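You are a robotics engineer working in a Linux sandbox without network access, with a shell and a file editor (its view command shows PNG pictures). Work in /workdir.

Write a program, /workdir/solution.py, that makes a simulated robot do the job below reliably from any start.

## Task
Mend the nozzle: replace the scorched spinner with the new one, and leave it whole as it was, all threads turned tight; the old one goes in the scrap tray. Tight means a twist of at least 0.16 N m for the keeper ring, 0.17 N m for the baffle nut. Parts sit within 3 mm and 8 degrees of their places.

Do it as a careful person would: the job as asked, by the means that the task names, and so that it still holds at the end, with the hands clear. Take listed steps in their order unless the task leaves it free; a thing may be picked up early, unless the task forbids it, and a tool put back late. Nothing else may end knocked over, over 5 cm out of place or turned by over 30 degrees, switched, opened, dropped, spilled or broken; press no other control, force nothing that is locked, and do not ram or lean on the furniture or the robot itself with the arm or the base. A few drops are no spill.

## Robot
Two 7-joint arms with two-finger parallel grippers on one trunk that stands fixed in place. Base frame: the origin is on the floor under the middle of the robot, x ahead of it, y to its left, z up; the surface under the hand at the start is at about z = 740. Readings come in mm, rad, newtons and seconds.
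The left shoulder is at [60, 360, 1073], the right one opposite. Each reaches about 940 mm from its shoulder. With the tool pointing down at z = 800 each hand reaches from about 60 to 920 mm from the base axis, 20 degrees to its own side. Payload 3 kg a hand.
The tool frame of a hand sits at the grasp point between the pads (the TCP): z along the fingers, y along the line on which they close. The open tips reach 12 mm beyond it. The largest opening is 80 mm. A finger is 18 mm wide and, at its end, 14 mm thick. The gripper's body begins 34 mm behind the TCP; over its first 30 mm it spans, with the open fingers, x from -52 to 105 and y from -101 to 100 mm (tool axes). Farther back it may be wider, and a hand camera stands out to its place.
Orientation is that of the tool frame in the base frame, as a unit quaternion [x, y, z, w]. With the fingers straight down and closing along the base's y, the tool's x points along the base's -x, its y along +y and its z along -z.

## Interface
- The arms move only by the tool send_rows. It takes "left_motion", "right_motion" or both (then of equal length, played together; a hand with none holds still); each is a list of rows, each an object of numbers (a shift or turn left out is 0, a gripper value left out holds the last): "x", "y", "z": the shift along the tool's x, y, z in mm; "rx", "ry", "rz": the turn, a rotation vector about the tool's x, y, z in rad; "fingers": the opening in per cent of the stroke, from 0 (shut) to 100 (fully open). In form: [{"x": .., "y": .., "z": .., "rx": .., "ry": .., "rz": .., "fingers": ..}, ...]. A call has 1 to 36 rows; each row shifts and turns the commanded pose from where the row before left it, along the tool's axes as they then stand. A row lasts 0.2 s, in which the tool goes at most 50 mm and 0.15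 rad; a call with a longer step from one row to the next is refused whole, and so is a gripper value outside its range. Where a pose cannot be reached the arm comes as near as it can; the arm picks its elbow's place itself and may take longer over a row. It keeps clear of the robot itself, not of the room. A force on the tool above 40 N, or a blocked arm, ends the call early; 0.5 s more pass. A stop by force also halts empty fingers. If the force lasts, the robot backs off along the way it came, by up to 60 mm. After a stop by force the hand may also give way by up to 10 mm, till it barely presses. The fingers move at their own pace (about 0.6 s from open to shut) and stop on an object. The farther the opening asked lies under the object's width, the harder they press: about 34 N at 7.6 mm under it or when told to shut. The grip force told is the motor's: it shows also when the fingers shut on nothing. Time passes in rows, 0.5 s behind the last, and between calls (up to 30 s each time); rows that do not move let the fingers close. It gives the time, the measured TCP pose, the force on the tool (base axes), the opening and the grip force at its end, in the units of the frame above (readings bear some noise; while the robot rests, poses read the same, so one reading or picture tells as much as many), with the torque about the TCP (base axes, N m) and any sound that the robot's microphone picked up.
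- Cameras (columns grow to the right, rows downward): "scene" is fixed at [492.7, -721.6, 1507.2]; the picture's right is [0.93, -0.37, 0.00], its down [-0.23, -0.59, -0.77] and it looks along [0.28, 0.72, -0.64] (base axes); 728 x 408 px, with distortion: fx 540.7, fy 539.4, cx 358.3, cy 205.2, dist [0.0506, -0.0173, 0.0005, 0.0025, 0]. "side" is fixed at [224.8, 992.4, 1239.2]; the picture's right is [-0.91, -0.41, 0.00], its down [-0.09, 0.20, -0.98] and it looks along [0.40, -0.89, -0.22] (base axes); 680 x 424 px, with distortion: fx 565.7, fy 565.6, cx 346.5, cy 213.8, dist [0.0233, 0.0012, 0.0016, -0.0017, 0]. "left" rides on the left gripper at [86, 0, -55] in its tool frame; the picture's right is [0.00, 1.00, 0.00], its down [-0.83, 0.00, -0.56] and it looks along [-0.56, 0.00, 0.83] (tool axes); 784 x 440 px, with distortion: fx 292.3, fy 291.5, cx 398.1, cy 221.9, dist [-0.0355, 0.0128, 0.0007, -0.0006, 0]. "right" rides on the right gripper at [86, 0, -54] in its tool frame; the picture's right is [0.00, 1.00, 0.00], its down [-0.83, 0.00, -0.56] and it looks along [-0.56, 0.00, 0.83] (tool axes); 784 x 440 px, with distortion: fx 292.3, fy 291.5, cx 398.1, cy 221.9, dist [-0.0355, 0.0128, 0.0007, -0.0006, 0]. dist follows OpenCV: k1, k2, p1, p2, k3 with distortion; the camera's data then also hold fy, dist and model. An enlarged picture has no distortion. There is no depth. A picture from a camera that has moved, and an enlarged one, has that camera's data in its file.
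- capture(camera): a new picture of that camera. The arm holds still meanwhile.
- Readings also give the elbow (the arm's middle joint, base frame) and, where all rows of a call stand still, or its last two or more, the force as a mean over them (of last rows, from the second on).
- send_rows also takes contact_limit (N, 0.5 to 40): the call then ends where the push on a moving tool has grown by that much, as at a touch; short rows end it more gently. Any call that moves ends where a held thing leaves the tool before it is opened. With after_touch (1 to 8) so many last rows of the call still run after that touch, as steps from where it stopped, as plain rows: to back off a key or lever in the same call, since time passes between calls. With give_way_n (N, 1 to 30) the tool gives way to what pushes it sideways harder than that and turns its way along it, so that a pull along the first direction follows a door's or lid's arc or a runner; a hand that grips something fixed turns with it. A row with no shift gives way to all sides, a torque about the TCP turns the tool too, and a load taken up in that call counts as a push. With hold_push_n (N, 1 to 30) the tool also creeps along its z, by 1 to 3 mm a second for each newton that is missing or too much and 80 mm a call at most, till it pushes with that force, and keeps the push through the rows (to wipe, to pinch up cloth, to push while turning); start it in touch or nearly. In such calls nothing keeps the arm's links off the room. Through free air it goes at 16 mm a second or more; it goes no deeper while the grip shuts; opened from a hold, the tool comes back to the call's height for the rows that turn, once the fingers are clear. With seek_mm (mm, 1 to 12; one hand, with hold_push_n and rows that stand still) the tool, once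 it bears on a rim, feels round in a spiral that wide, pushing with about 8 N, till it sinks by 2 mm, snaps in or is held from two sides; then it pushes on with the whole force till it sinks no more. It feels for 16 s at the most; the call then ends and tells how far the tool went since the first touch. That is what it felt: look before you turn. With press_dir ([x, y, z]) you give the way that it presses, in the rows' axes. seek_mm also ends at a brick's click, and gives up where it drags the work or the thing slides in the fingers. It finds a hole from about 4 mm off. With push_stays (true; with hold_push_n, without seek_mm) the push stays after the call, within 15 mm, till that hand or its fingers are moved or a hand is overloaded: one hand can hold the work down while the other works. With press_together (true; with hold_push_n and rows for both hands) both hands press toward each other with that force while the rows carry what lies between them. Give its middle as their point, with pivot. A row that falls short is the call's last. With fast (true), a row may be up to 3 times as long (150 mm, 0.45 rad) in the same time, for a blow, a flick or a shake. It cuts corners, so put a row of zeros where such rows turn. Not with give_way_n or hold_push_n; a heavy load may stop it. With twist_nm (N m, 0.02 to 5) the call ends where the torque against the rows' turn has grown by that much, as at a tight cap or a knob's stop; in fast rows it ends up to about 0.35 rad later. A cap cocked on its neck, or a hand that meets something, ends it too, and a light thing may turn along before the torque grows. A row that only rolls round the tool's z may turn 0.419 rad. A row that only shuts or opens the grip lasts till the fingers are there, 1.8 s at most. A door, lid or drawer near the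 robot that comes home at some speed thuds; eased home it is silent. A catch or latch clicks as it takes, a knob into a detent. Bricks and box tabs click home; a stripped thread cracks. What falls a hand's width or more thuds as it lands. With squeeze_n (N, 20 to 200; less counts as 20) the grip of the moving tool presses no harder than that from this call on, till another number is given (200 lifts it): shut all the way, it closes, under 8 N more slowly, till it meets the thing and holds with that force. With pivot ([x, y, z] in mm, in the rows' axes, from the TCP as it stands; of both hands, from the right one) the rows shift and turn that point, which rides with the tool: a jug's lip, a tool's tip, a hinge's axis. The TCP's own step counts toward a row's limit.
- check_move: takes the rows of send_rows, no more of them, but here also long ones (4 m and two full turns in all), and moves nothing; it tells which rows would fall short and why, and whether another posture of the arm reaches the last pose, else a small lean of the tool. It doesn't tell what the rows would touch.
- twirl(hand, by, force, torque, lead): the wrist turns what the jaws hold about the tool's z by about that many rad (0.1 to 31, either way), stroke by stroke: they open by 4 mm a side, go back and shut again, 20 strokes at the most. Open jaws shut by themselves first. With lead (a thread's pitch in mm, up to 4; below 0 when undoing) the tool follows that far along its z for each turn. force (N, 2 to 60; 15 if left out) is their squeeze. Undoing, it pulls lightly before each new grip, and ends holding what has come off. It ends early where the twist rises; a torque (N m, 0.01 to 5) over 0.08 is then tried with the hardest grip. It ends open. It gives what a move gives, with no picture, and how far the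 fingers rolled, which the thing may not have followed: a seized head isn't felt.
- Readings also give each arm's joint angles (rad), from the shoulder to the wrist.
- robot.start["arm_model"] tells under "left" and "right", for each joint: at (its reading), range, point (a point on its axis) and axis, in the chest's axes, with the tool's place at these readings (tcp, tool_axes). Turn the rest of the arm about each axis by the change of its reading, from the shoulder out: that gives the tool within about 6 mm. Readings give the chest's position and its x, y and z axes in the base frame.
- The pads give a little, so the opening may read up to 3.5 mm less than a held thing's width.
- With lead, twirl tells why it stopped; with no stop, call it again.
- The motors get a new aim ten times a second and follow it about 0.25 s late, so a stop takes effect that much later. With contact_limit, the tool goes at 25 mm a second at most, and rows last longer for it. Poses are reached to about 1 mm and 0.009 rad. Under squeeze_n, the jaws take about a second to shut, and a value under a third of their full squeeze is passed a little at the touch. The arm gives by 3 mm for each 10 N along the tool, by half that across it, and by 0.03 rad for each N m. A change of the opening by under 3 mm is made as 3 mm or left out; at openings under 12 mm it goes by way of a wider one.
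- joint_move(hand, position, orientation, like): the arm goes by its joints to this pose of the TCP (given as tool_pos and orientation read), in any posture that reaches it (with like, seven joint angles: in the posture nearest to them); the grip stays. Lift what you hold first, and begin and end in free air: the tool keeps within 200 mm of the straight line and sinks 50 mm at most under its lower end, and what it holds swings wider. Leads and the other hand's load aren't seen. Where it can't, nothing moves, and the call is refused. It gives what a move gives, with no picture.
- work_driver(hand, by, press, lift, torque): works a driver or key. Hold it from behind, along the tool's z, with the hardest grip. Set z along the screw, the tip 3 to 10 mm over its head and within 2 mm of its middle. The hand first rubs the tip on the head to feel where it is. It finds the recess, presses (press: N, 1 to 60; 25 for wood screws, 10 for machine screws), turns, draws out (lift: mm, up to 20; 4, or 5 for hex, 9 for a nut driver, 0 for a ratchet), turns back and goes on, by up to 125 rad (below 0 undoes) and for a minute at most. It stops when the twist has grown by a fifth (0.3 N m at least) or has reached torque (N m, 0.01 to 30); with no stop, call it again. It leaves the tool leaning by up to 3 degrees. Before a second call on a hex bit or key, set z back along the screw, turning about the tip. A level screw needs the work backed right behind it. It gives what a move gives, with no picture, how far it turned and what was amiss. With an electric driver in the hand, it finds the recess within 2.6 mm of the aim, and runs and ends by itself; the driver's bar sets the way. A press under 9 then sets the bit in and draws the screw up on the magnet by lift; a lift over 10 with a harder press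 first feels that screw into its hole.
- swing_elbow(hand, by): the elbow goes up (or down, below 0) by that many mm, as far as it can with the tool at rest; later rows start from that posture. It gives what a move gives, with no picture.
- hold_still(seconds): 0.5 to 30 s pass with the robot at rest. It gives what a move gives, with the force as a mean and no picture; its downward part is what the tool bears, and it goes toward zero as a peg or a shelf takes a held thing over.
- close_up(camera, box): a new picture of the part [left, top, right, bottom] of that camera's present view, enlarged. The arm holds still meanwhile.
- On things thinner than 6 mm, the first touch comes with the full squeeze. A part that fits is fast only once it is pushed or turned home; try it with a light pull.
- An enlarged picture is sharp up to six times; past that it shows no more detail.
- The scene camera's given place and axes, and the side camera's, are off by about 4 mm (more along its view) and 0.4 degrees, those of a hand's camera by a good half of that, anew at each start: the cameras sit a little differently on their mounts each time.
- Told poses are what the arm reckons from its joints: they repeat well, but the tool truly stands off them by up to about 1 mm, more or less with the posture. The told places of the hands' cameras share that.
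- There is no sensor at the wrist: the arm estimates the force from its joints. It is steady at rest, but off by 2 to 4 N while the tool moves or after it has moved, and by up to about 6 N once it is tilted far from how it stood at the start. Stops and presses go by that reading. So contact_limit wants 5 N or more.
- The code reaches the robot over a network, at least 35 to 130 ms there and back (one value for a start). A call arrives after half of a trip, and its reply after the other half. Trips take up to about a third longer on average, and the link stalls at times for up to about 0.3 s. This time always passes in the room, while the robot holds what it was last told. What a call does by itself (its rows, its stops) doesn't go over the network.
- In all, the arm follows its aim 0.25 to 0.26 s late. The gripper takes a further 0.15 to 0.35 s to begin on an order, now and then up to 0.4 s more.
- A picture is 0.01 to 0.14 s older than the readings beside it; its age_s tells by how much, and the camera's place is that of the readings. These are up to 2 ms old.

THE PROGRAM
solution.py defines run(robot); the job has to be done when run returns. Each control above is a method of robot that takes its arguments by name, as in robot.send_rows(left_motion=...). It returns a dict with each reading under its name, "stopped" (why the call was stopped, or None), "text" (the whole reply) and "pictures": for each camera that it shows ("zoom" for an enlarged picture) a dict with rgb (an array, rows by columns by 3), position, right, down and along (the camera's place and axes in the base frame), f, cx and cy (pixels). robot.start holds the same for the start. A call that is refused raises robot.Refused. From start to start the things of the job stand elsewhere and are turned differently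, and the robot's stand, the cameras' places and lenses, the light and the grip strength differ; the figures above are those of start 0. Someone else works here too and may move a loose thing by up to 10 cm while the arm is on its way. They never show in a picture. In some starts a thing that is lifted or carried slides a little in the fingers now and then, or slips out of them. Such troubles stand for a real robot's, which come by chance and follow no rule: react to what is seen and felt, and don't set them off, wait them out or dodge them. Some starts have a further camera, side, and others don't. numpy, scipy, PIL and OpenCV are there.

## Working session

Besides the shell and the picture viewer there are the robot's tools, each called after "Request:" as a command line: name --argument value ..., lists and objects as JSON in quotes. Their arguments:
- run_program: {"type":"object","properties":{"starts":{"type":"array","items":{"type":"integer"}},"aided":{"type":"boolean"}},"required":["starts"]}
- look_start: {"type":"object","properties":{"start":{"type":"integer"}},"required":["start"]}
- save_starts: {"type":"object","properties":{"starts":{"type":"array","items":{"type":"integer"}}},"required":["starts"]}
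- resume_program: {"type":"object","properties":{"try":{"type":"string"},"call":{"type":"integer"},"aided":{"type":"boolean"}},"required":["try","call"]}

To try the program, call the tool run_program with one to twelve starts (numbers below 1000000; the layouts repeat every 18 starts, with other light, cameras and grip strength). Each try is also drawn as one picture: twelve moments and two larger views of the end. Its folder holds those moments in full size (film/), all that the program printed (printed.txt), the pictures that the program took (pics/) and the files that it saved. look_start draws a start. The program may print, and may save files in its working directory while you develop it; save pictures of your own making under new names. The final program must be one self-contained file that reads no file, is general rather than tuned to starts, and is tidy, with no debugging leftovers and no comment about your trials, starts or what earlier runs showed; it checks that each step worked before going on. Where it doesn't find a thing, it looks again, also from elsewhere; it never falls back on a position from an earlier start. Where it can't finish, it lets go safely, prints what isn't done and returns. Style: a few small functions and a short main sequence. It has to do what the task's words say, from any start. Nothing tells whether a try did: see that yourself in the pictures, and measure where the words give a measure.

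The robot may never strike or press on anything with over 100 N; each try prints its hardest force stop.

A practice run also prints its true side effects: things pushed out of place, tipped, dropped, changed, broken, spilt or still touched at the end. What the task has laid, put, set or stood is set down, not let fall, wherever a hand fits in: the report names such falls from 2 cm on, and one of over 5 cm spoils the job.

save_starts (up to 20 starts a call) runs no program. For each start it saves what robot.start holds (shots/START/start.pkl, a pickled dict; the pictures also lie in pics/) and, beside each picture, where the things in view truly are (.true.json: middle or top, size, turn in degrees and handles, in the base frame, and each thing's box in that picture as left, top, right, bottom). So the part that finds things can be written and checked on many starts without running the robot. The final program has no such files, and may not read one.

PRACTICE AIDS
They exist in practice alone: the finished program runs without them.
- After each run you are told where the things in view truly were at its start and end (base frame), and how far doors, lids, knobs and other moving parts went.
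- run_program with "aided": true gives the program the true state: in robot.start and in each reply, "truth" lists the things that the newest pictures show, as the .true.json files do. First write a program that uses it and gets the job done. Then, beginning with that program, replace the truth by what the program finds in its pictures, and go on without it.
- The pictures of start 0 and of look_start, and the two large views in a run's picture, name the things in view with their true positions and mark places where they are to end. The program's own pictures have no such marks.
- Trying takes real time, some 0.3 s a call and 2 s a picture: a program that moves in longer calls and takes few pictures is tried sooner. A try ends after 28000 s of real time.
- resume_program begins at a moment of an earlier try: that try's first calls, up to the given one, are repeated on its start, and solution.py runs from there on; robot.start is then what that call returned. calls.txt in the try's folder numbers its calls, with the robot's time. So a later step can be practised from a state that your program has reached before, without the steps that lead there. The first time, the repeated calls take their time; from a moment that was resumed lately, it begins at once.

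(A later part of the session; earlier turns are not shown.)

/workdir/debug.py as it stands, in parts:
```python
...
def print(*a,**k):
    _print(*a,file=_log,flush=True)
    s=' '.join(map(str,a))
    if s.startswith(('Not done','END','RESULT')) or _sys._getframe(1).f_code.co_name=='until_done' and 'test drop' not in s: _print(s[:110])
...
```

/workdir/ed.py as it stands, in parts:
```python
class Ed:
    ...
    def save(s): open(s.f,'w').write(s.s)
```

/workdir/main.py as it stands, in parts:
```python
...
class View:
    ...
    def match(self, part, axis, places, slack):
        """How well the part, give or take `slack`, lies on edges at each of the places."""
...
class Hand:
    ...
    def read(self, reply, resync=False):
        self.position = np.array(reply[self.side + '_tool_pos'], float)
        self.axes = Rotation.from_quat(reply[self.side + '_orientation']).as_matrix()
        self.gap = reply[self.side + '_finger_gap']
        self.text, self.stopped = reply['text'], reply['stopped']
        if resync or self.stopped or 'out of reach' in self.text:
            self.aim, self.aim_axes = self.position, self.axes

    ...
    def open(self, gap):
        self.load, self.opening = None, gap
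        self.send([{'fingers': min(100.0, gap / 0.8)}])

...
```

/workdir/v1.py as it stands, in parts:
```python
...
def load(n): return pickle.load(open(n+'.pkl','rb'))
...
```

```bash
cd /workdir && cat mont.py; sed -n 168,240p runs/041_start305/calls.txt | tr '\n' ';'; echo; cat debug.py | head -80
```

```text
import sys
from PIL import Image, ImageDraw
def mont(files,out,cols=2,w=None,rot=0):
    ims=[Image.open(f).convert('RGB').rotate(rot) for f in files]
    if w: ims=[i.resize((w,int(i.height*w/i.width)),Image.LANCZOS) for i in ims]
    W=max(i.width for i in ims);H=max(i.height for i in ims)
    M=Image.new('RGB',(W*cols,H*((len(ims)+cols-1)//cols)))
    for k,i in enumerate(ims):
        ImageDraw.Draw(i).text((3,3),'/'.join(files[k].split('/')[-2:]),fill=(255,255,0))
        M.paste(i,((k%cols)*W,(k//cols)*H))
    M.save(out)
if __name__=='__main__':
    mont(sys.argv[4:],sys.argv[1],int(sys.argv[2]),int(sys.argv[3]) or None)
168 519.5 s send_rows;169 521.9 s send_rows;170 524.6 s send_rows;171 525.0 s check_move;172 525.3 s check_move;173 528.9 s send_rows;174 535.4 s send_rows;175 535.5 s capture;176 535.5 s close_up;177 536.0 s check_move;178 537.1 s send_rows;179 539.3 s send_rows;180 540.6 s send_rows;181 547.2 s send_rows;182 550.5 s send_rows;183 552.2 s send_rows;184 553.1 s send_rows;185 555.9 s send_rows;186 558.4 s send_rows;187 558.5 s capture;188 558.8 s check_move;189 564.1 s send_rows;190 571.9 s send_rows;191 574.0 s send_rows;192 576.5 s send_rows;193 577.6 s send_rows;194 578.8 s send_rows;195 578.9 s check_move;196 579.1 s check_move;197 579.2 s check_move;198 581.7 s send_rows;199 584.0 s send_rows;200 584.0 s capture;201 584.1 s close_up;202 588.9 s send_rows;203 589.2 s check_move;204 589.6 s check_move;205 593.5 s send_rows;206 600.1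 s send_rows;207 600.1 s capture;208 600.2 s close_up;209 600.6 s check_move;210 601.9 s send_rows;211 605.2 s send_rows;212 606.9 s send_rows;213 608.0 s send_rows;214 610.8 s send_rows;215 613.3 s send_rows;216 614.7 s send_rows;217 614.7 s capture;218 614.8 s close_up;219 616.2 s send_rows;220 622.5 s send_rows;221 623.5 s send_rows;222 624.6 s send_rows;223 624.7 s capture;224 624.7 s close_up;225 625.2 s check_move;226 625.6 s check_move;227 627.5 s send_rows;228 633.9 s send_rows;229 633.9 s capture;230 634.0 s close_up;231 634.4 s check_move;232 635.5 s send_rows;233 638.9 s send_rows;234 640.5 s send_rows;235 641.5 s send_rows;236 644.0 s send_rows;237 646.1 s send_rows;238 647.2 s send_rows;239 647.3 s capture;240 647.4 s close_up;


# ======================= development logging only =======================
import pickle as _pk, sys as _sys, time as _time
np.set_printoptions(suppress=True, precision=2, linewidth=200)
_log=open('log.txt','w'); _print=print
def print(*a,**k):
    _print(*a,file=_log,flush=True)
    s=' '.join(map(str,a))
    if s.startswith(('Not done','END','RESULT')) or _sys._getframe(1).f_code.co_name=='until_done' and 'test drop' not in s: _print(s[:110])
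class _Spy:
    def __init__(s, r): s._r=r; s.start=r.start; s.Refused=r.Refused; s.truth={}; s.n=0; s.t=0; s.last=r.start
    def __getattr__(s, name):
        def call(**k):
            rep=getattr(s._r,name)(**k); s.n+=1
            T=rep.get('truth'); T=T.get('things') if isinstance(T,dict) else T
            if T is not None and name in('capture','close_up'): s.truth={t['name']:t for t in T}
            if name=='check_move':
                if 'short' in rep['text']: print('      check:',rep['text'][:130])
                return rep
            s.t=rep.get('time',s.t); s.last=rep
            if name in('capture','close_up'): return rep
            h=k.get('hand') or ('left' if 'left_motion' in k else 'right')
            R=Rotation.from_quat(rep[h+'_orientation']).as_matrix()
            x=' / '.join(l for l in rep['text'].split('\n') if not l.startswith(('left_','right_','chest','time','right joints','left joints')))
            x=x.replace("the force on the tool changed by as much as was asked; the commanded pose now lies on the row's line, as far along as the tool got",'touch')
            o={a:(len(b) if 'motion' in a else b) for a,b in k.items() if a!='hand'}
            print('    #%d %.0fs %s'%(s.n,s.t,name[:5]),*['%s=%s'%(a[:5],b) for a,b in o.items()],rep[h+'_tool_pos'],'yaw %.2f lean %.2f'%(np.arctan2(-R[0,1],R[1,1]),np.arcsin(R[2,0])),'F',rep[h+'_ft_force'],'gap',rep[h+'_finger_gap'],('>> '+x) if x else '')
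            return rep
        return call
_fit=fit; _N=[0]; _ctx=[None,None]
def fit(views,part,guess,reach,axis=UP):
    score,place=_fit(views,part,guess,reach,axis); who=_sys._getframe(1).f_code.co_name
    if True:
        k=1
        while who in('<listcomp>','best_pose','fit_tilted'): k+=1; who=_sys._getframe(k).f_code.co_name
    name=part.name; t=_spy.truth.get({'new spinner':'spinner'}.get(name,name))
    new=not _ctx[0] is views[-1]; _ctx[0]=views[-1]; _N[0]+=new
    tr=None if t is None else np.array(t['centre'])-part.middle(axis)
    if new: print('  FIT%d'%_N[0],who,name,place,'score %.2f'%score,'d_guess',place-guess,'' if t is None else 'err %s tilt %s yaw %s'%(place-tr,t['tilt'],t['yaw']))
    elif score>0.4: print('      alt',axis,place,'score %.2f'%score,'' if t is None else 'err %s'%(place-tr))
    if SAVE and new: _pk.dump(dict(views=[(v.camera,v.eye) for v in views],guess=guess,reach=reach,place=place,score=score,name=name,who=who,truth=t),open('fit%03d.pkl'%_N[0],'wb'))
    return score,place
def _trace(f):
    def g(bench,*a,**k):
        print('%s%s'%('' if f.__name__ in('take_off','scrap','put_on','find_nozzle','take_stock') else ' ',f.__name__),*[x.name for x in a if isinstance(x,Part)],'#%d'%_spy.n)
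        r=f(bench,*a,**k)
        if f.__name__=='find_nozzle': print(' NOZZLE',bench.foot,'handle',np.degrees(bench.handle),'shift',bench.right.camera_shift,'tray',bench.tray)
        if f.__name__=='choose': print('  plan',r)
        return r
    g.__name__=f.__name__; return g
for _n in 'take_stock take_off scrap put_on find_nozzle search look_round grasp lift park insert tighten press_home empty_hands choose'.split(): globals()[_n]=_trace(globals()[_n])
_is=is_scorched
def is_scorched(view,table,part,place,axis):
    ring=replace(part, top=((22, 7, ALL),), under=((22, 12, ALL),)); c=np.median(tint(view,table,next(ring.edges(place[None], axis, view.eye)))[0], 0); print('  COLOUR',part.name,c,'brown %.2f'%(c[0]-c[2]-c[1]))
    return _is(view,table,part,place,axis)
_run=run; SAVE=True
def run(robot):
    global _spy
    _spy=_Spy(robot); t0=_time.time(); _run(_spy); print('END sim %.0f s, real %.0f s, cpu %.0f'%(_spy.t,_time.time()-t0,_time.process_time()))
```

```bash
cd /workdir && python3 - <<'E'
from PIL import Image, ImageDraw
import json
d='runs/041_start305/pics/'
names=['175_right','176_zoom','180_right','181_zoom','201_left','202_zoom','214_left','228_left','229_zoom']
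W,H=522,293
im=Image.new('RGB',(3*W,3*H))
for i,n in enumerate(names):
    p=Image.open(d+n+'.png').convert('RGB').resize((W,H))
    ImageDraw.Draw(p).text((4,4),n,fill=(255,255,0))
    im.paste(p,((i%3)*W,(i//3)*H))
    j=json.load(open(d+n+'.json'))
    print(n,{k:j[k] for k in j if k in('position','along','right')})
im.save('m305.png')
E
```

```text
175_right {'position': [520.6, 25.2, 870.6], 'right': [-0.6802, 0.733, 0.0004], 'along': [0.4105, 0.3813, -0.8284]}
176_zoom {'position': [520.6, 25.2, 870.9], 'right': [-0.6802, 0.733, 0.0004], 'along': [0.4107, 0.3815, -0.8281]}
180_right {'position': [674.1, -40.2, 1007.6], 'right': [0.0087, 1.0, -0.0002], 'along': [0.5638, -0.0051, -0.8258]}
181_zoom {'position': [674.0, -40.6, 1006.7], 'right': [0.0089, 1.0, -0.0015], 'along': [0.5641, -0.0063, -0.8256]}
201_left {'position': [431.7, -8.6, 864.4], 'right': [0.681, 0.7323, 0.0032], 'along': [0.4128, -0.3804, -0.8276]}
202_zoom {'position': [431.7, -8.5, 864.5], 'right': [0.681, 0.7323, 0.0032], 'along': [0.4129, -0.3804, -0.8276]}
214_left {'position': [632.9, 253.0, 1029.7], 'right': [0.1885, 0.982, 0.0005], 'along': [0.5543, -0.106, -0.8255]}
228_left {'position': [877.9, 263.5, 1007.0], 'right': [0.5534, -0.8329, -0.0005], 'along': [-0.475, -0.3151, -0.8216]}
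229_zoom {'position': [877.8, 263.5, 1007.1], 'right': [0.5535, -0.8328, -0.0005], 'along': [-0.4748, -0.3149, -0.8219]}
```

View /workdir/m305.png

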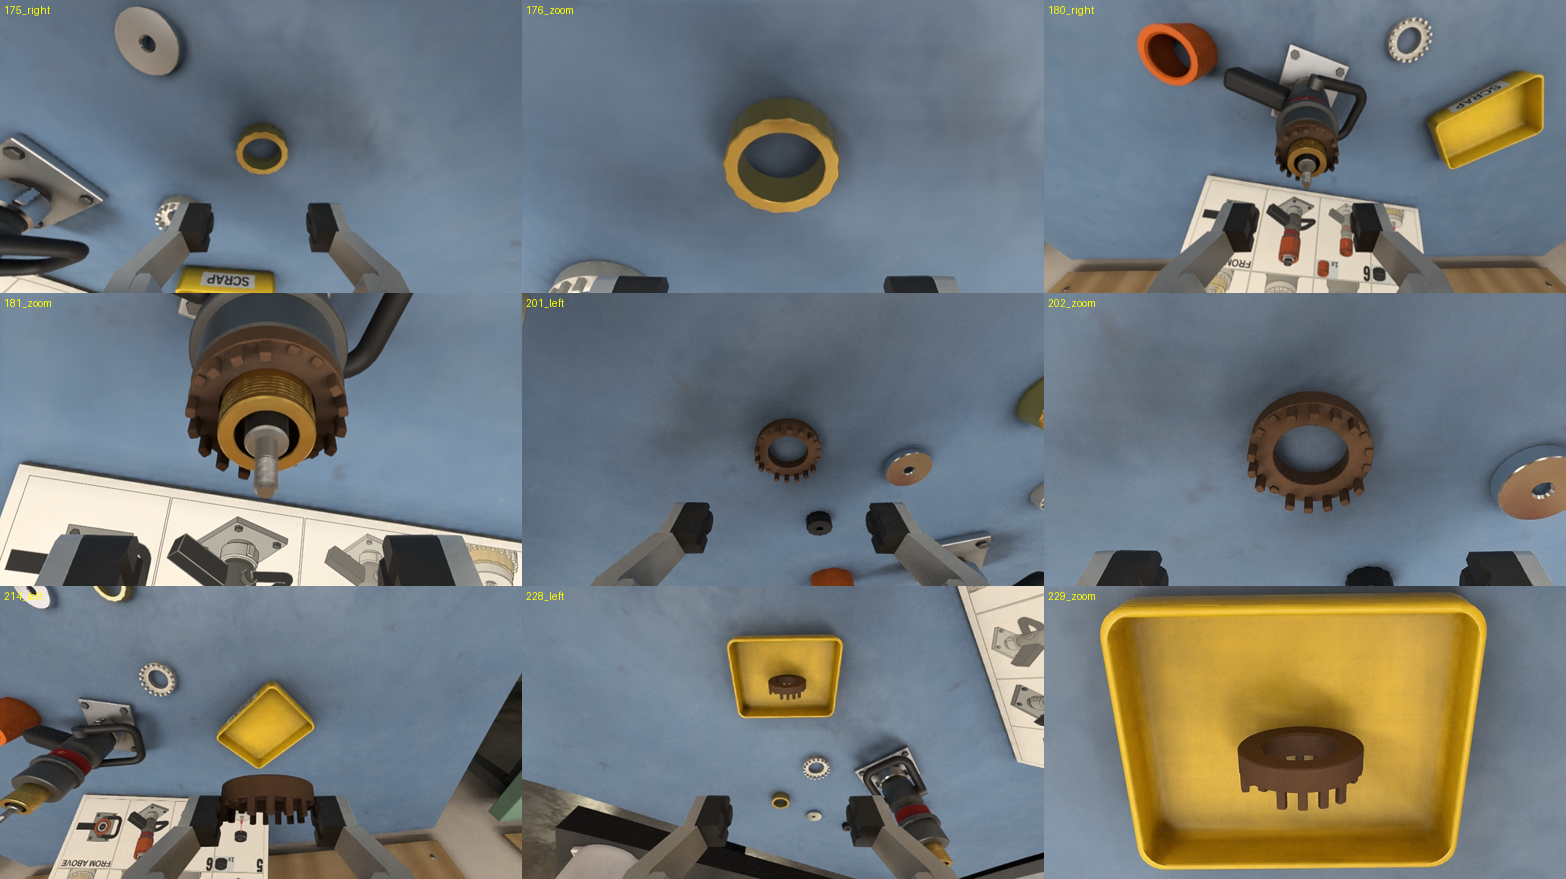

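```bash
cd /workdir && ls runs/041_start305/film; cat runs/041_start305/film/* 2>/dev/null | head -c 0; cat h10.py | head -60
```

```text
00_0s.png
01_20s.png
02_45s.png
03_66s.png
04_97s.png
05_190s.png
06_335s.png
07_463s.png
08_576s.png
09_729s.png
10_965s.png
11_1101s.png


def run(robot):
    bench = Bench(robot)
    assert until_done(bench, 'nozzle', find_nozzle)
    bench.before = list(survey(bench)); bench.leaflet = leaflet_balls(bench)
    def yaw_of(part):
        T = robot.capture(camera='right').get('truth'); T = T.get('things') if isinstance(T, dict) else T
        return next((t['yaw'] for t in T or [] if t['name'] == part.name), None)
    def sweep(n):
        return np.array([-robot.send_rows(right_motion=[{'rz': -0.012}, {}, {}])['right_wrist_torque'][2] for i in range(n)])
    def measure(part, label):
        hand = find(bench, part); y0 = yaw_of(part); grasp(bench, hand, part); hand.load = None
        held = sweep(72)
        hand.open(part.width + 14); base = sweep(12)
        hand.read(robot.hold_still(seconds=0.5), resync=True); hand.move(hand.aim + 30 * UP); hand.move(hand.aim, 0.0)
        print(part.name[:6], label, 'yaw', y0, yaw_of(part), 'base %.2f' % base[2:].mean(), (held.reshape(-1, 6).mean(1) - base[2:].mean()).round(2).tolist())
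    until_done(bench, 'bumper', take_off, bench.bumper)
    measure(bench.nut, 'as left')
```

```bash
cd /workdir && cat main.py debug.py > solution.py && sed -i 's/^_run=run; SAVE=True/_run=run; SAVE=False/' solution.py && tail -5 solution.py
```

```text
    return _is(view,table,part,place,axis)
_run=run; SAVE=False
def run(robot):
    global _spy
    _spy=_Spy(robot); t0=_time.time(); _run(_spy); print('END sim %.0f s, real %.0f s, cpu %.0f'%(_spy.t,_time.time()-t0,_time.process_time()))
```

Request:
run_program --starts '[303,305,306]' --aided true

```text
start 303: the program ran to its end; ended at 1072 s after 363 calls; force stops 0; side effects: none; picture: runs/042_start303/film.png
truly, at the start (base frame, mm): spinner middle [451.0, -130.0, 748.0], turned 122.0 degrees; baffle disc middle [660.0, -190.0, 909.0], turned -20.0 degrees; keeper ring middle [660.0, -190.0, 897.0], turned -20.0 degrees; baffle nut middle [660.0, -190.0, 919.0], turned -20.0 degrees; rubber bumper middle [660.0, -190.0, 883.0], turned -20.0 degrees; scrap top [739.0, 68.0, 744.0], turned -70.0 degrees; scrap tray middle [739.0, 68.0, 755.0], turned -70.0 degrees
truly, at the end (base frame, mm): spinner middle [660.0, -189.0, 888.0], turned 87.0 degrees; baffle disc middle [661.0, -190.0, 909.0], turned -20.0 degrees; keeper ring middle [660.0, -190.0, 897.0], turned 160.0 degrees; baffle nut middle [660.0, -190.0, 919.0], turned 145.0 degrees; rubber bumper middle [660.0, -190.0, 883.0], turned -12.0 degrees; scorched spinner middle [743.0, 73.0, 752.0], turned 153.0 degrees; scrap top [740.0, 69.0, 744.0], turned -70.0 degrees
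take off the rubber bumper: it slipped out of the fingers
END sim 1072 s, real 353 s, cpu 37

start 305: the program ran to its end; ended at 1101 s after 347 calls; force stops 0; side effects: none; picture: runs/042_start305/film.png
truly, at the start (base frame, mm): spinner middle [697.0, 81.0, 748.0], turned -50.0 degrees; baffle disc middle [760.0, -40.0, 909.0], turned -20.0 degrees; keeper ring middle [760.0, -40.0, 897.0], turned -20.0 degrees; baffle nut middle [760.0, -40.0, 919.0], turned -20.0 degrees; rubber bumper middle [760.0, -40.0, 883.0], turned -20.0 degrees; scrap top [804.0, 217.0, 744.0], turned -56.0 degrees
truly, at the end (base frame, mm): spinner middle [760.0, -39.0, 888.0], turned -127.0 degrees; baffle disc middle [760.0, -40.0, 909.0], turned -21.0 degrees; keeper ring middle [760.0, -40.0, 897.0], turned -19.0 degrees; baffle nut middle [760.0, -40.0, 919.0], turned 140.0 degrees; rubber bumper middle [760.0, -40.0, 883.0], turned -22.0 degrees; scorched spinner middle [812.0, 218.0, 752.0], turned 48.0 degrees; scrap top [804.0, 217.0, 744.0], turned -56.0 degrees
END sim 1101 s, real 352 s, cpu 19

start 306: the program ran to its end; ended at 1175 s after 375 calls; force stops 0; side effects: none; picture: runs/042_start306/film.png
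truly, at the start (base frame, mm): spinner middle [686.0, -49.0, 748.0], turned -42.0 degrees; baffle disc middle [760.0, -190.0, 909.0], turned -20.0 degrees; keeper ring middle [760.0, -190.0, 897.0], turned -20.0 degrees; baffle nut middle [760.0, -190.0, 919.0], turned -20.0 degrees; rubber bumper middle [760.0, -190.0, 883.0], turned -20.0 degrees; scrap top [828.0, -34.0, 744.0], turned 116.0 degrees
truly, at the end (base frame, mm): spinner middle [760.0, -190.0, 888.0], turned -42.0 degrees; baffle disc middle [760.0, -190.0, 909.0], turned -15.0 degrees; keeper ring middle [760.0, -190.0, 897.0], turned 179.0 degrees; baffle nut middle [760.0, -190.0, 919.0], turned 143.0 degrees; rubber bumper middle [760.0, -190.0, 883.0], turned 149.0 degrees; scorched spinner middle [829.0, -34.0, 752.0], turned -11.0 degrees; scrap top [828.0, -34.0, 744.0], turned 116.0 degrees
put on the rubber bumper: it slipped out of the fingers
put on the rubber bumper: the hand met something
END sim 1174 s, real 371 s, cpu 19
```

```bash
cd /workdir && awk '/^scrap/,/^put_on/' runs/042_start305/log.txt | cut -c1-200 | head -90
```

```text
scrap scorched spinner #151
    #152 500s send_ right=8 [754.2, -273.4, 952.3] yaw 0.14 lean -0.00 F [-0.6, 1.9, -1.5] gap 50.2 
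    #153 502s send_ right=6 [759.9, -40.6, 951.6] yaw 0.01 lean 0.00 F [-0.7, 0.7, -0.1] gap 50.2 
  FIT21 inspect scorched spinner [760.6  -39.1  879.55] score 0.57 d_guess [ 0.5   0.9  -9.35] err [ 0.6   0.9  -0.45] tilt 0 yaw -20.0
 grasp scorched spinner #155
    #156 503s send_ right=1 [760.1, -39.4, 951.6] yaw 0.00 lean 0.00 F [-0.6, 0.7, -0.5] gap 62.0 
    #157 504s send_ right=1 conta=10 [759.9, -39.5, 948.6] yaw 0.00 lean -0.00 F [0.1, 0.1, -1.3] gap 62.0 
    #158 507s send_ right=14 conta=8 [760.2, -39.5, 894.1] yaw 0.00 lean 0.00 F [-0.6, 2.5, 0.2] gap 62.0 
    #159 509s send_ right=1 squee=200 [760.1, -39.4, 893.8] yaw 0.00 lean 0.00 F [-0.5, 2.5, 0.0] gap 45.9 
 lift scorched spinner #159
    #160 513s send_ right=16 conta=30 [759.7, -39.6, 971.1] yaw 0.00 lean 0.00 F [0.6, 2.1, 0.2] gap 45.9 
 park #160
 choose scorched spinner #160
  plan (array([ 528.  , -126.  ,  754.95]), np.float64(0.4499999999999986), 0.0)
    #162 516s send_ right=7 [528.6, -124.2, 971.1] yaw 0.45 lean -0.00 F [-0.2, 0.1, -1.8] gap 45.9 
    #163 524s send_ right=36 conta=10 [528.5, -124.4, 797.2] yaw 0.45 lean -0.00 F [-1.1, 0.1, -1.8] gap 45.9 
    #164 526s send_ right=5 conta=10 [527.7, -125.1, 771.9] yaw 0.45 lean -0.00 F [0.3, 1.1, -0.7] gap 45.9 
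    #165 529s send_ right=14 conta=6 [528.4, -124.8, 754.0] yaw 0.45 lean -0.00 F [-0.1, 0.7, -1.1] gap 45.9 >> stopped in row 12 (right hand): touch
    #166 530s send_ right=1 [528.0, -124.9, 753.8] yaw 0.45 lean -0.00 F [-0.3, 0.5, -0.9] gap 59.1 
    #167 531s send_ right=4 [527.7, -125.3, 783.0] yaw 0.45 lean 0.00 F [0.7, 0.9, -0.8] gap 59.1 
scrap scorched spinner #167
    #168 534s send_ right=9 [527.8, -125.2, 952.9] yaw 0.45 lean 0.00 F [-0.4, 0.5, -1.1] gap 59.1 
    #169 536s send_ right=10 [399.4, -470.6, 1090.8] yaw 0.00 lean -0.01 F [0.0, 1.2, -1.2] gap 59.1 
 choose scorched spinner #169
  plan (array([ 528.4, -124.8,  755.2]), np.float64(-0.750000000000002), 0.0)
 choose scorched spinner #170
  plan (array([ 528.4, -124.8,  755.2]), np.float64(-0.750000000000002), 0.0)
    #172 541s send_ left_=16 [528.3, -125.4, 951.6] yaw -0.75 lean 0.01 F [-1.1, 0.5, 0.3] gap 79.9 
    #173 547s send_ left_=30 conta=10 [527.8, -124.5, 808.6] yaw -0.75 lean -0.00 F [-1.6, 0.6, 0.8] gap 79.9 
  FIT22 inspect scorched spinner [ 529.  -124.6  740.7] score 0.62 d_guess [0.6 0.2 0. ] err [1.  0.4 0.7] tilt 0 yaw 5.0
      alt [-0. -0. -1.] [ 526.8 -121.8  740.7] score 0.63 err [-1.2  3.2  0.7]
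 grasp scorched spinner #175
 choose scorched spinner #175
  plan (array([ 529. , -124.6,  755.2]), np.float64(-0.750000000000002), 0.0)
    #177 549s send_ left_=1 [527.8, -124.4, 808.7] yaw -0.75 lean -0.00 F [-1.6, 0.7, 0.7] gap 62.0 
    #178 552s send_ left_=14 conta=8 [528.1, -125.1, 754.1] yaw -0.75 lean -0.01 F [0.0, 1.1, 0.5] gap 62.0 
    #179 554s send_ left_=1 squee=200 [528.1, -125.0, 754.1] yaw -0.75 lean -0.01 F [0.0, 1.2, 0.5] gap 45.9 
 lift scorched spinner #179
    #180 555s send_ left_=2 [528.0, -124.9, 773.6] yaw -0.75 lean -0.01 F [-1.4, 0.0, -0.5] gap 45.9 
    #181 558s send_ left_=11 [528.6, -125.0, 969.4] yaw -0.75 lean -0.01 F [-0.7, 0.4, -0.4] gap 45.9 
    #182 560s send_ left_=11 [719.9, 238.2, 968.8] yaw -0.18 lean 0.01 F [-1.2, 1.1, 0.5] gap 45.9 
 choose scorched spinner #183
  plan (array([811.08, 218.32, 758.1 ]), np.float64(-2.4424906541753444e-15), 0.0)
    #185 562s send_ left_=3 [811.5, 217.9, 969.7] yaw -0.00 lean -0.00 F [-1.0, 0.7, 0.6] gap 45.9 
    #186 570s send_ left_=36 conta=10 [811.4, 218.1, 791.9] yaw -0.00 lean 0.00 F [-0.9, 1.3, 1.9] gap 45.9 
    #187 571s send_ left_=4 conta=10 [811.6, 218.2, 772.8] yaw -0.00 lean 0.00 F [0.3, 1.2, 1.2] gap 45.9 
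    #188 574s send_ left_=13 conta=6 [812.0, 218.3, 758.2] yaw -0.00 lean -0.01 F [-1.1, 0.5, 1.8] gap 45.9 >> stopped in row 11 (left hand): touch
    #189 575s send_ left_=1 [811.0, 218.1, 758.5] yaw -0.00 lean -0.01 F [-0.9, 1.2, 1.4] gap 59.1 
    #190 576s send_ left_=4 [811.6, 218.3, 788.5] yaw -0.00 lean -0.01 F [-1.5, 0.9, 0.6] gap 59.1 
scrap scorched spinner #190
 choose scorched spinner #190
  plan (array([812.39, 218.3 , 759.2 ]), np.float64(-2.4424906541753444e-15), 0.0)
 choose scorched spinner #191
  plan (array([812.39, 218.3 , 759.2 ]), np.float64(-2.4424906541753444e-15), 0.0)
    #193 578s send_ left_=2 [811.9, 218.6, 814.4] yaw -0.00 lean 0.00 F [-2.1, 0.8, 0.9] gap 59.1 
  FIT23 inspect scorched spinner [811.84 220.05 744.7 ] score 0.59 d_guess [-0.55  1.75  0.  ] err [-0.16  2.05  0.7 ] tilt 0 yaw 48.0
      alt [-0. -0. -1.] [808.39 220.6  744.7 ] score 0.51 err [-3.61  2.6   0.7 ]
put_on new spinner #195
```

```bash
cd /workdir && cat > solution.py <<'E'
import numpy as np
from scipy.spatial.transform import Rotation
def show(rep, h='left'):
    R=Rotation.from_quat(rep[h+'_orientation']).as_matrix()
    print(rep[h+'_tool_pos'],'yaw %.2f lean %.2f'%(np.arctan2(-R[0,1],R[1,1]),np.arcsin(R[2,0])),'gap',rep[h+'_finger_gap'],'F',rep[h+'_ft_force'], rep['stopped'])
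def truth(robot,h='left'):
    r=robot.capture(camera=h); T=r['truth']; T=T.get('things') if isinstance(T,dict) else T
    print([(t['name'],t['centre'],t.get('tilt')) for t in T if 'scorched' in t['name']])
def run(robot):
    show(robot.start); truth(robot)
    show(robot.send_rows(left_motion=[{'fingers':0}],squeeze_n=200)); truth(robot)
    show(robot.send_rows(left_motion=[{'z':-7}]*3)); truth(robot)
    show(robot.send_rows(left_motion=[{'z':-15}]*10)); truth(robot)
E
```

```text
(no output)
```

Request:
resume_program --try "041_start305" --call 182 --aided true

```text
start 305: the program ran to its end; ended at 556 s after 7 calls; force stops 0; side effects: fn worn is still touched; picture: runs/043_start305/film.png
truly, at the start (base frame, mm): spinner middle [697.0, 81.0, 748.0], turned -50.0 degrees; baffle disc middle [760.0, -40.0, 909.0], turned -20.0 degrees; keeper ring middle [760.0, -40.0, 897.0], turned -20.0 degrees; baffle nut middle [760.0, -40.0, 919.0], turned -20.0 degrees; rubber bumper middle [760.0, -40.0, 883.0], turned -20.0 degrees; scrap top [804.0, 217.0, 744.0], turned -56.0 degrees
truly, at the end (base frame, mm): spinner middle [697.0, 81.0, 748.0], turned -50.0 degrees; baffle disc middle [572.0, -12.0, 744.0], turned 15.0 degrees; keeper ring middle [581.0, 84.0, 748.0], turned -156.0 degrees; baffle nut middle [581.0, -107.0, 746.0], turned -170.0 degrees; rubber bumper middle [707.0, -181.0, 767.0], turned 6.0 degrees; scorched spinner middle [441.0, -17.0, 902.0], turned 15.0 degrees; scrap top [804.0, 217.0, 744.0], turned -56.0 degrees
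[491.3, -63.6, 758.5] yaw -0.75 lean -0.45 gap 62.0 F [-0.2, 1.2, 0.1] None
[('scorched spinner', [495.0, -68.0, 748.0], 0)]
[491.2, -63.4, 758.4] yaw -0.75 lean -0.45 gap 45.2 F [-0.3, 1.2, 0.1] None
[('scorched spinner', [495.0, -67.0, 748.0], 0)]
[484.6, -57.1, 777.5] yaw -0.75 lean -0.45 gap 45.2 F [0.2, 1.3, -0.3] None
[('scorched spinner', [489.0, -61.0, 767.0], 0)]
[437.7, -12.7, 912.1] yaw -0.75 lean -0.45 gap 45.2 F [-0.7, 1.8, 0.1] None
[('scorched spinner', [442.0, -17.0, 902.0], 0)]
```

```bash
cd /workdir && cat > mg.py <<'E'
import glob,re,collections,numpy as np
D=collections.defaultdict(list)
for f in sorted(glob.glob('runs/*/log.txt')):
    n=int(f.split('/')[1][:3])
    if n<22: continue
    L=open(f).read().split('\n')
    for i,l in enumerate(L[:-1]):
        m=re.match(r'\s+FIT\d+ (inspect|search) ([a-z ]+?) \[.*?score ([\d.-]+).*err \[(.*?)\] tilt (\d+)',l)
        a=re.match(r'\s+alt \[-0\. -0\. -1\.\].*?score ([\d.]+) err \[(.*?)\]',L[i+1])
        if not m: continue
        e=np.array(m[4].split(),float)
        if np.hypot(*e[:2])>8: continue
        if not a: continue
        D[m[2],m[1],int(m[5])].append((round(float(m[3])-float(a[1]),2),f.split('/')[1],l.split()[0]))
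for k in sorted(D):
    v=sorted(D[k]); x=np.array([a[0] for a in v])
    print(k,len(v),'min %.2f p10 %.2f med %.2f max %.2f'%(x.min(),np.percentile(x,10),np.median(x),x.max()),v[:3])
E
python3 mg.py; ls runs | tr '\n' ' ' | cut -c1-3000; df -h /workdir | tail -1
```

```text
('baffle nut', 'inspect', 0) 95 min -0.01 p10 0.01 med 0.02 max 0.19 [(-0.01, '042_start303', 'FIT39'), (0.0, '028_start3', 'FIT9'), (0.0, '030_start15', 'FIT51')]
('baffle nut', 'inspect', 180) 19 min -0.12 p10 -0.06 med -0.02 max 0.01 [(-0.12, '029_start8', 'FIT25'), (-0.11, '030_start16', 'FIT25'), (-0.05, '029_start12', 'FIT84')]
('baffle nut', 'search', 0) 12 min 0.00 p10 0.02 med 0.03 max 0.07 [(0.0, '029_start17', 'FIT19'), (0.02, '029_start14', 'FIT11'), (0.02, '029_start14', 'FIT14')]
('baffle nut', 'search', 60) 4 min -0.04 p10 -0.04 med -0.03 max -0.01 [(-0.04, '029_start2', 'FIT19'), (-0.03, '029_start2', 'FIT12'), (-0.03, '029_start2', 'FIT16')]
('baffle nut', 'search', 90) 1 min -0.01 p10 -0.01 med -0.01 max -0.01 [(-0.01, '030_start1', 'FIT21')]
('baffle nut', 'search', 180) 15 min -0.11 p10 -0.08 med -0.07 max -0.02 [(-0.11, '029_start12', 'FIT77'), (-0.08, '029_start12', 'FIT15'), (-0.08, '029_start15', 'FIT24')]
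('keeper ring', 'inspect', 0) 109 min 0.30 p10 0.33 med 0.37 max 0.45 [(0.3, '028_start1', 'FIT9'), (0.3, '031_start121', 'FIT14'), (0.31, '030_start1', 'FIT29')]
('keeper ring', 'search', 0) 10 min 0.26 p10 0.27 med 0.32 max 0.34 [(0.26, '032_start134', 'FIT21'), (0.27, '032_start134', 'FIT22'), (0.29, '034_start139', 'FIT22')]
('new spinner', 'inspect', 0) 10 min 0.32 p10 0.36 med 0.61 max 0.69 [(0.32, '030_start1', 'FIT34'), (0.37, '032_start127', 'FIT16'), (0.39, '034_start137', 'FIT25')]
('new spinner', 'search', 0) 77 min 0.21 p10 0.28 med 0.41 max 0.49 [(0.21, '034_start136', 'FIT5'), (0.22, '029_start15', 'FIT4'), (0.23, '034_start141', 'FIT3')]
('rubber bumper', 'inspect', 0) 107 min 0.36 p10 0.41 med 0.45 max 0.50 [(0.36, '031_start112', 'FIT57'), (0.36, '031_start112', 'FIT6'), (0.38, '031_start117', 'FIT6')]
('rubber bumper', 'search', 0) 3 min 0.56 p10 0.56 med 0.56 max 0.57 [(0.56, '029_start13', 'FIT22'), (0.56, '032_start130', 'FIT12'), (0.57, '032_start130', 'FIT15')]
('scorched spinner', 'inspect', 0) 8 min -0.01 p10 0.05 med 0.16 max 0.59 [(-0.01, '042_start305', 'FIT22'), (0.08, '042_start305', 'FIT23'), (0.1, '032_start120', 'FIT24')]
('scorched spinner', 'inspect', 180) 1 min -0.25 p10 -0.25 med -0.25 max -0.25 [(-0.25, '030_start4', 'FIT25')]
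('scorched spinner', 'search', 0) 8 min 0.18 p10 0.19 med 0.32 max 0.33 [(0.18, '030_start4', 'FIT28'), (0.19, '030_start4', 'FIT27'), (0.3, '031_start119', 'FIT22')]
('scorched spinner', 'search', 180) 2 min -0.05 p10 -0.05 med -0.05 max -0.05 [(-0.05, '030_start4', 'FIT23'), (-0.05, '030_start4', 'FIT24')]
002_start0 003_start0 004_start0 005_start0 006_start0 007_start0 008_start0 009_start0 010_start0 011_start0 012_start0 013_start0 014_start0 015_start0 016_start0 017_start1 018_start2 018_start3 018_start4 018_start5 018_start7 018_start9 019_start9 020_start9 021_start4 021_start5 022_start9 023_start9 024_start9 025_start24 025_start26 025_start29 025_start34 026_start9 027_start100 027_start101 027_start102 027_start103 027_start104 027_start105 027_start106 027_start107 027_start108 027_start109 027_start110 027_start111 028_start0 028_start1 028_start10 028_start11 028_start2 028_start3 028_start4 028_start5 028_start6 028_start7 028_start8 028_start9 029_start12 029_start13 029_start14 029_start15 029_start16 029_start17 029_start2 029_start8 030_start1 030_start10 030_start12 030_start13 030_start15 030_start16 030_start4 030_start8 031_start112 031_start113 031_start114 031_start115 031_start116 031_start117 031_start118 031_start119 031_start120 031_start121 031_start122 031_start123 032_start120 032_start124 032_start125 032_start126 032_start127 032_start128 032_start129 032_start130 032_start131 032_start132 032_start133 032_start134 033_start120 034_start135 034_start136 034_start137 034_start138 034_start139 034_start140 034_start141 034_start142 034_start143 034_start144 034_start145 034_start146 035_start200 035_start201 035_start202 035_start203 035_start204 035_start205 035_start206 035_start207 035_start208 035_start209 035_start210 035_start211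 036_start206 037_start201 037_start203 037_start205 037_start206 037_start207 037_start211 038_start206 039_start212 039_start213 039_start214 039_start215 039_start216 039_start217 039_start218 039_start219 039_start220 039_start221 039_start222 039_start223 040_start114 040_start220 040_start238 040_start240 040_start256 040_start258 041_start300 041_start301 041_start302 041_start303 041_start304 041_start305 041_start306 041_start307 041_start308 041_start309 041_start310 041_start311 042_start303 042_start305 042_start306 043_start305 
/dev/vda        252G   14G   68G  17% /
```

```bash
cd /workdir && sed -n '340,611p' runs/041_start303/calls.txt | awk '{printf "%s:%s:%s ", $1,$2,substr($4,1,3)}' | fold -w 220; echo; ls runs/041_start303/pics/*.png | tail -70 | xargs -n1 basename | tr '\n' ' '
```

```text
340:1043.5:cap 341:1043.9:clo 342:1044.0:clo 343:1046.4:sen 344:1046.4:cap 345:1046.9:clo 346:1047.0:clo 347:1047.2:clo 348:1048.7:che 349:1049.4:che 350:1052.2:sen 351:1054.8:sen 352:1055.5:sen 353:1056.9:sen 354:1057.6
:che 355:1057.7:che 356:1057.7:che 357:1057.8:che 358:1057.8:che 359:1057.9:che 360:1057.9:che 361:1058.0:che 362:1058.0:che 363:1058.1:che 364:1058.1:che 365:1058.2:che 366:1058.2:che 367:1058.2:che 368:1058.3:che 369:1
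058.3:che 370:1058.4:che 371:1058.5:che 372:1058.5:che 373:1058.5:che 374:1058.6:che 375:1058.6:che 376:1058.7:che 377:1058.7:che 378:1058.8:che 379:1059.6:che 380:1059.6:che 381:1059.7:che 382:1059.7:che 383:1059.8:che 
384:1059.8:che 385:1059.9:che 386:1059.9:che 387:1060.0:che 388:1060.0:che 389:1060.1:che 390:1060.1:che 391:1060.2:che 392:1060.2:che 393:1060.2:che 394:1060.3:che 395:1060.3:che 396:1060.4:che 397:1060.5:che 398:1060.5
:che 399:1060.5:che 400:1060.6:che 401:1060.6:che 402:1060.7:che 403:1060.7:che 404:1061.7:sen 405:1067.2:sen 406:1067.3:cap 407:1067.4:clo 408:1068.2:che 409:1069.4:sen 410:1071.3:sen 411:1072.3:sen 412:1074.4:sen 413:1
075.2:sen 414:1076.3:sen 415:1077.2:che 416:1077.2:che 417:1077.2:che 418:1077.3:che 419:1077.3:che 420:1077.4:che 421:1077.4:che 422:1077.5:che 423:1077.5:che 424:1077.6:che 425:1077.6:che 426:1077.7:che 427:1077.7:che 
428:1077.8:che 429:1077.8:che 430:1077.9:che 431:1077.9:che 432:1078.0:che 433:1078.0:che 434:1078.1:che 435:1078.1:che 436:1078.2:che 437:1078.2:che 438:1078.3:che 439:1079.0:che 440:1079.1:che 441:1079.1:che 442:1079.2
:che 443:1079.2:che 444:1079.3:che 445:1079.3:che 446:1079.3:che 447:1079.4:che 448:1079.5:che 449:1079.5:che 450:1079.5:che 451:1079.6:che 452:1079.6:che 453:1079.7:che 454:1079.7:che 455:1079.8:che 456:1079.8:che 457:1
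079.9:che 458:1079.9:che 459:1080.0:che 460:1080.0:che 461:1080.1:che 462:1080.1:che 463:1081.7:sen 464:1087.2:sen 465:1087.3:cap 466:1087.4:clo 467:1088.3:che 468:1089.0:sen 469:1091.0:sen 470:1092.0:sen 471:1095.8:sen 
472:1096.6:sen 473:1098.1:sen 474:1098.8:che 475:1098.9:che 476:1099.0:che 477:1099.0:che 478:1099.0:che 479:1099.1:che 480:1099.1:che 481:1099.2:che 482:1099.2:che 483:1099.3:che 484:1099.3:che 485:1099.4:che 486:1099.4
:che 487:1099.5:che 488:1099.5:che 489:1099.6:che 490:1099.6:che 491:1099.7:che 492:1099.7:che 493:1099.8:che 494:1100.6:che 495:1100.6:che 496:1100.7:che 497:1100.7:che 498:1100.8:che 499:1100.8:che 500:1100.9:che 501:1
100.9:che 502:1101.0:che 503:1101.0:che 504:1101.0:che 505:1101.1:che 506:1101.2:che 507:1101.2:che 508:1101.2:che 509:1101.3:che 510:1101.3:che 511:1101.4:che 512:1101.4:che 513:1101.5:che 514:1103.8:sen 515:1109.7:sen 
516:1109.8:cap 517:1109.8:clo 518:1110.7:che 519:1110.7:che 520:1110.8:che 521:1110.8:che 522:1110.8:che 523:1110.9:che 524:1110.9:che 525:1111.0:che 526:1111.0:che 527:1111.1:che 528:1111.1:che 529:1111.2:che 530:1111.2
:che 531:1111.3:che 532:1111.3:che 533:1111.4:che 534:1112.9:sen 535:1114.9:sen 536:1115.7:sen 537:1121.2:sen 538:1123.8:sen 539:1124.5:sen 540:1126.8:sen 541:1127.5:che 542:1128.3:che 543:1131.1:sen 544:1136.0:sen 545:1
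136.1:cap 546:1136.4:clo 547:1137.2:che 548:1137.2:che 549:1137.3:che 550:1137.3:che 551:1137.4:che 552:1137.4:che 553:1137.5:che 554:1137.5:che 555:1137.6:che 556:1137.6:che 557:1137.7:che 558:1137.7:che 559:1137.8:che 
560:1137.8:che 561:1137.9:che 562:1137.9:che 563:1138.0:che 564:1138.0:che 565:1138.0:che 566:1138.8:sen 567:1140.8:sen 568:1143.6:sen 569:1149.4:sen 570:1152.7:sen 571:1154.8:sen 572:1156.0:sen 573:1156.7:che 574:1159.5
:sen 575:1162.9:sen 576:1170.6:sen 577:1171.8:sen 578:1174.2:sen 579:1175.3:sen 580:1176.7:sen 581:1177.5:che 582:1178.2:che 583:1180.4:sen 584:1181.8:sen 585:1186.7:sen 586:1186.8:cap 587:1186.8:clo 588:1187.7:che 589:1
189.3:sen 590:1192.6:sen 591:1193.8:sen 592:1194.9:sen 593:1197.7:sen 594:1199.2:sen 595:1200.4:sen 596:1206.0:sen 597:1207.1:sen 598:1208.1:sen 599:1208.8:sen 600:1208.9:cap 601:1209.0:clo 602:1210.6:sen 603:1211.4:sen 
604:1214.8:sen 605:1216.5:sen 606:1220.0:sen 607:1221.1:sen 608:1222.5:sen 609:1222.5:cap 610:1222.6:clo 611:1226.2:sen 
185_right.png 186_zoom.png 193_right.png 207_right.png 208_zoom.png 215_right.png 216_zoom.png 220_right.png 221_zoom.png 222_zoom.png 227_right.png 228_zoom.png 239_right.png 240_zoom.png 245_right.png 246_zoom.png 251_right.png 252_zoom.png 262_right.png 263_zoom.png 268_right.png 269_zoom.png 284_right.png 285_zoom.png 290_right.png 291_zoom.png 300_right.png 301_zoom.png 306_right.png 307_zoom.png 313_right.png 314_zoom.png 323_right.png 324_zoom.png 329_right.png 330_zoom.png 348_right.png 349_zoom.png 354_right.png 355_zoom.png 364_right.png 365_zoom.png 366_zoom.png 368_right.png 369_zoom.png 370_zoom.png 372_right.png 373_zoom.png 374_zoom.png 376_right.png 377_zoom.png 378_zoom.png 380_right.png 381_zoom.png 382_zoom.png 383_zoom.png 443_right.png 444_zoom.png 502_right.png 503_zoom.png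 553_right.png 554_zoom.png 583_right.png 584_zoom.png 625_right.png 626_zoom.png 639_right.png 640_zoom.png 648_right.png 649_zoom.png 
```

```bash
cd /workdir && cat > solution.py <<'E'
import numpy as np
from scipy.spatial.transform import Rotation
def run(robot):
    rep=robot.start; h='right'
    R=Rotation.from_quat(rep[h+'_orientation']).as_matrix()
    print(rep[h+'_tool_pos'],'yaw %.2f lean %.2f'%(np.arctan2(-R[0,1],R[1,1]),np.arcsin(R[2,0])),'side %.2f'%R[2,1],'gap',rep[h+'_finger_gap'],'joints',rep['right_joint angles'],'elbow',rep['right_elbow'])
    print(' / '.join(l for l in rep['text'].split('\n') if not l.startswith(('left_','right_','chest'))))
    m=rep.get('arm_model')
    if m: print([j['range'] for j in m['right']['joints']] if 'joints' in m['right'] else m['right'])
    r=robot.capture(camera='scene'); T=r['truth']; T=T.get('things') if isinstance(T,dict) else T
    r=robot.capture(camera='right'); T2=r['truth']; T2=T2.get('things') if isinstance(T2,dict) else T2
    print([(t['name'],t['centre'],t.get('tilt'),t.get('yaw')) for t in T+T2 if 'bumper' in t['name']])
E
python3 mont.py m303.png 3 522 runs/041_start303/pics/{380_right,443_right,502_right,553_right,583_right,625_right}.png
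```

```text
(no output)
```

Request:
resume_program --try "041_start303" --call 352 --aided true

```text
start 303: the program ran to its end; ended at 1056 s after 2 calls; force stops 0; side effects: none; picture: runs/044_start303/film.png
truly, at the start (base frame, mm): spinner middle [451.0, -130.0, 748.0], turned 122.0 degrees; baffle disc middle [660.0, -190.0, 909.0], turned -20.0 degrees; keeper ring middle [660.0, -190.0, 897.0], turned -20.0 degrees; baffle nut middle [660.0, -190.0, 919.0], turned -20.0 degrees; rubber bumper middle [660.0, -190.0, 883.0], turned -20.0 degrees; scrap top [739.0, 68.0, 744.0], turned -70.0 degrees; scrap tray middle [739.0, 68.0, 755.0], turned -70.0 degrees
truly, at the end (base frame, mm): spinner middle [660.0, -190.0, 888.0], turned 99.0 degrees; baffle disc middle [661.0, -189.0, 909.0], turned -20.0 degrees; keeper ring middle [660.0, -190.0, 897.0], turned -6.0 degrees; baffle nut middle [660.0, -190.0, 919.0], turned 144.0 degrees; rubber bumper middle [322.0, -407.0, 767.0], turned -11.0 degrees; scorched spinner middle [743.0, 71.0, 752.0], turned 155.0 degrees; scrap top [739.0, 69.0, 744.0], turned -70.0 degrees
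[329.1, -380.2, 910.3] yaw -0.15 lean 0.00 side 0.00 gap 80.0 joints [0.731, -0.963, -1.105, 3.03, -1.035, 1.018, 0.759] elbow [-67.9, -574.2, 1284.1]
time: 1055.5 / right joints allow a turn about the tool's z of: [1.222, 0.0]
{'at': [0.03176, -0.46147, -0.03491, 2.32617, -0.01344, 1.27357, 0.00384], 'range': [[-2.86234, 2.86234], [-1.72788, 1.72788], [-2.86234, 2.86234], [0.10472, 3.03687], [-2.86234, 2.86234], [-0.57596, 3.12414], [-3.64774, 2.07694]], 'point': [[60.0, -360.0, 0.0], [60.0, -360.0, 0.0], [-80.6, -364.5, 283.0], [-6.7, -365.0, 319.7], [384.7, -364.3, 287.3], [384.7, -364.3, 287.3], [473.0, -363.6, 180.5]], 'axis': [[0.0, 0.0, 1.0], [-0.0317, 0.9995, 0.0], [-0.445, -0.0141, 0.8954], [-0.0005, 0.9999, 0.0155], [0.957, 0.005, -0.29], [-0.0044, 1.0, 0.0026], [0.0031, 0.0026, -1.0]], 'slides': [False, False, False, False, False, False, False], 'tcp': [473.3, -363.4, 80.5], 'tool_axes': [[-1.0, -0.0006, -0.0031], [-0.0006, 1.0, 0.0026], [0.0031, 0.0026, -1.0]]}
[('rubber bumper', [322.0, -407.0, 767.0], 0, -11.0), ('rubber bumper', [322.0, -407.0, 767.0], 0, -11.0)]
```

Request:
resume_program --try "041_start303" --call 412 --aided true

```text
start 303: the program ran to its end; ended at 1075 s after 2 calls; force stops 0; side effects: none; picture: runs/045_start303/film.png
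truly, at the start (base frame, mm): spinner middle [451.0, -130.0, 748.0], turned 122.0 degrees; baffle disc middle [660.0, -190.0, 909.0], turned -20.0 degrees; keeper ring middle [660.0, -190.0, 897.0], turned -20.0 degrees; baffle nut middle [660.0, -190.0, 919.0], turned -20.0 degrees; rubber bumper middle [660.0, -190.0, 883.0], turned -20.0 degrees; scrap top [739.0, 68.0, 744.0], turned -70.0 degrees; scrap tray middle [739.0, 68.0, 755.0], turned -70.0 degrees
truly, at the end (base frame, mm): spinner middle [660.0, -190.0, 888.0], turned 99.0 degrees; baffle disc middle [661.0, -189.0, 909.0], turned -20.0 degrees; keeper ring middle [660.0, -190.0, 897.0], turned -6.0 degrees; baffle nut middle [660.0, -190.0, 919.0], turned 144.0 degrees; rubber bumper middle [322.0, -407.0, 767.0], turned -11.0 degrees; scorched spinner middle [743.0, 71.0, 752.0], turned 155.0 degrees; scrap top [739.0, 69.0, 744.0], turned -70.0 degrees
[325.5, -379.6, 918.1] yaw -0.15 lean 0.00 side 0.00 gap 24.0 joints [0.737, -1.042, -1.1, 3.033, -1.047, 1.094, 0.78] elbow [-79.1, -585.1, 1264.9]
time: 1074.4 / right hand out of reach, approached as far as the arm can: row 8 (row 8: the arm would meet the robot's body; short by 4.0 mm and 0.0 rad) / right joints allow a turn about the tool's z of: [1.222, 0.0]
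{'at': [0.03176, -0.46147, -0.03491, 2.32617, -0.01344, 1.27357, 0.00384], 'range': [[-2.86234, 2.86234], [-1.72788, 1.72788], [-2.86234, 2.86234], [0.10472, 3.03687], [-2.86234, 2.86234], [-0.57596, 3.12414], [-3.64774, 2.07694]], 'point': [[60.0, -360.0, 0.0], [60.0, -360.0, 0.0], [-80.6, -364.5, 283.0], [-6.7, -365.0, 319.7], [384.7, -364.3, 287.3], [384.7, -364.3, 287.3], [473.0, -363.6, 180.5]], 'axis': [[0.0, 0.0, 1.0], [-0.0317, 0.9995, 0.0], [-0.445, -0.0141, 0.8954], [-0.0005, 0.9999, 0.0155], [0.957, 0.005, -0.29], [-0.0044, 1.0, 0.0026], [0.0031, 0.0026, -1.0]], 'slides': [False, False, False, False, False, False, False], 'tcp': [473.3, -363.4, 80.5], 'tool_axes': [[-1.0, -0.0006, -0.0031], [-0.0006, 1.0, 0.0026], [0.0031, 0.0026, -1.0]]}
[('rubber bumper', [322.0, -407.0, 767.0], 0, -11.0), ('rubber bumper', [322.0, -407.0, 767.0], 0, -11.0)]
```

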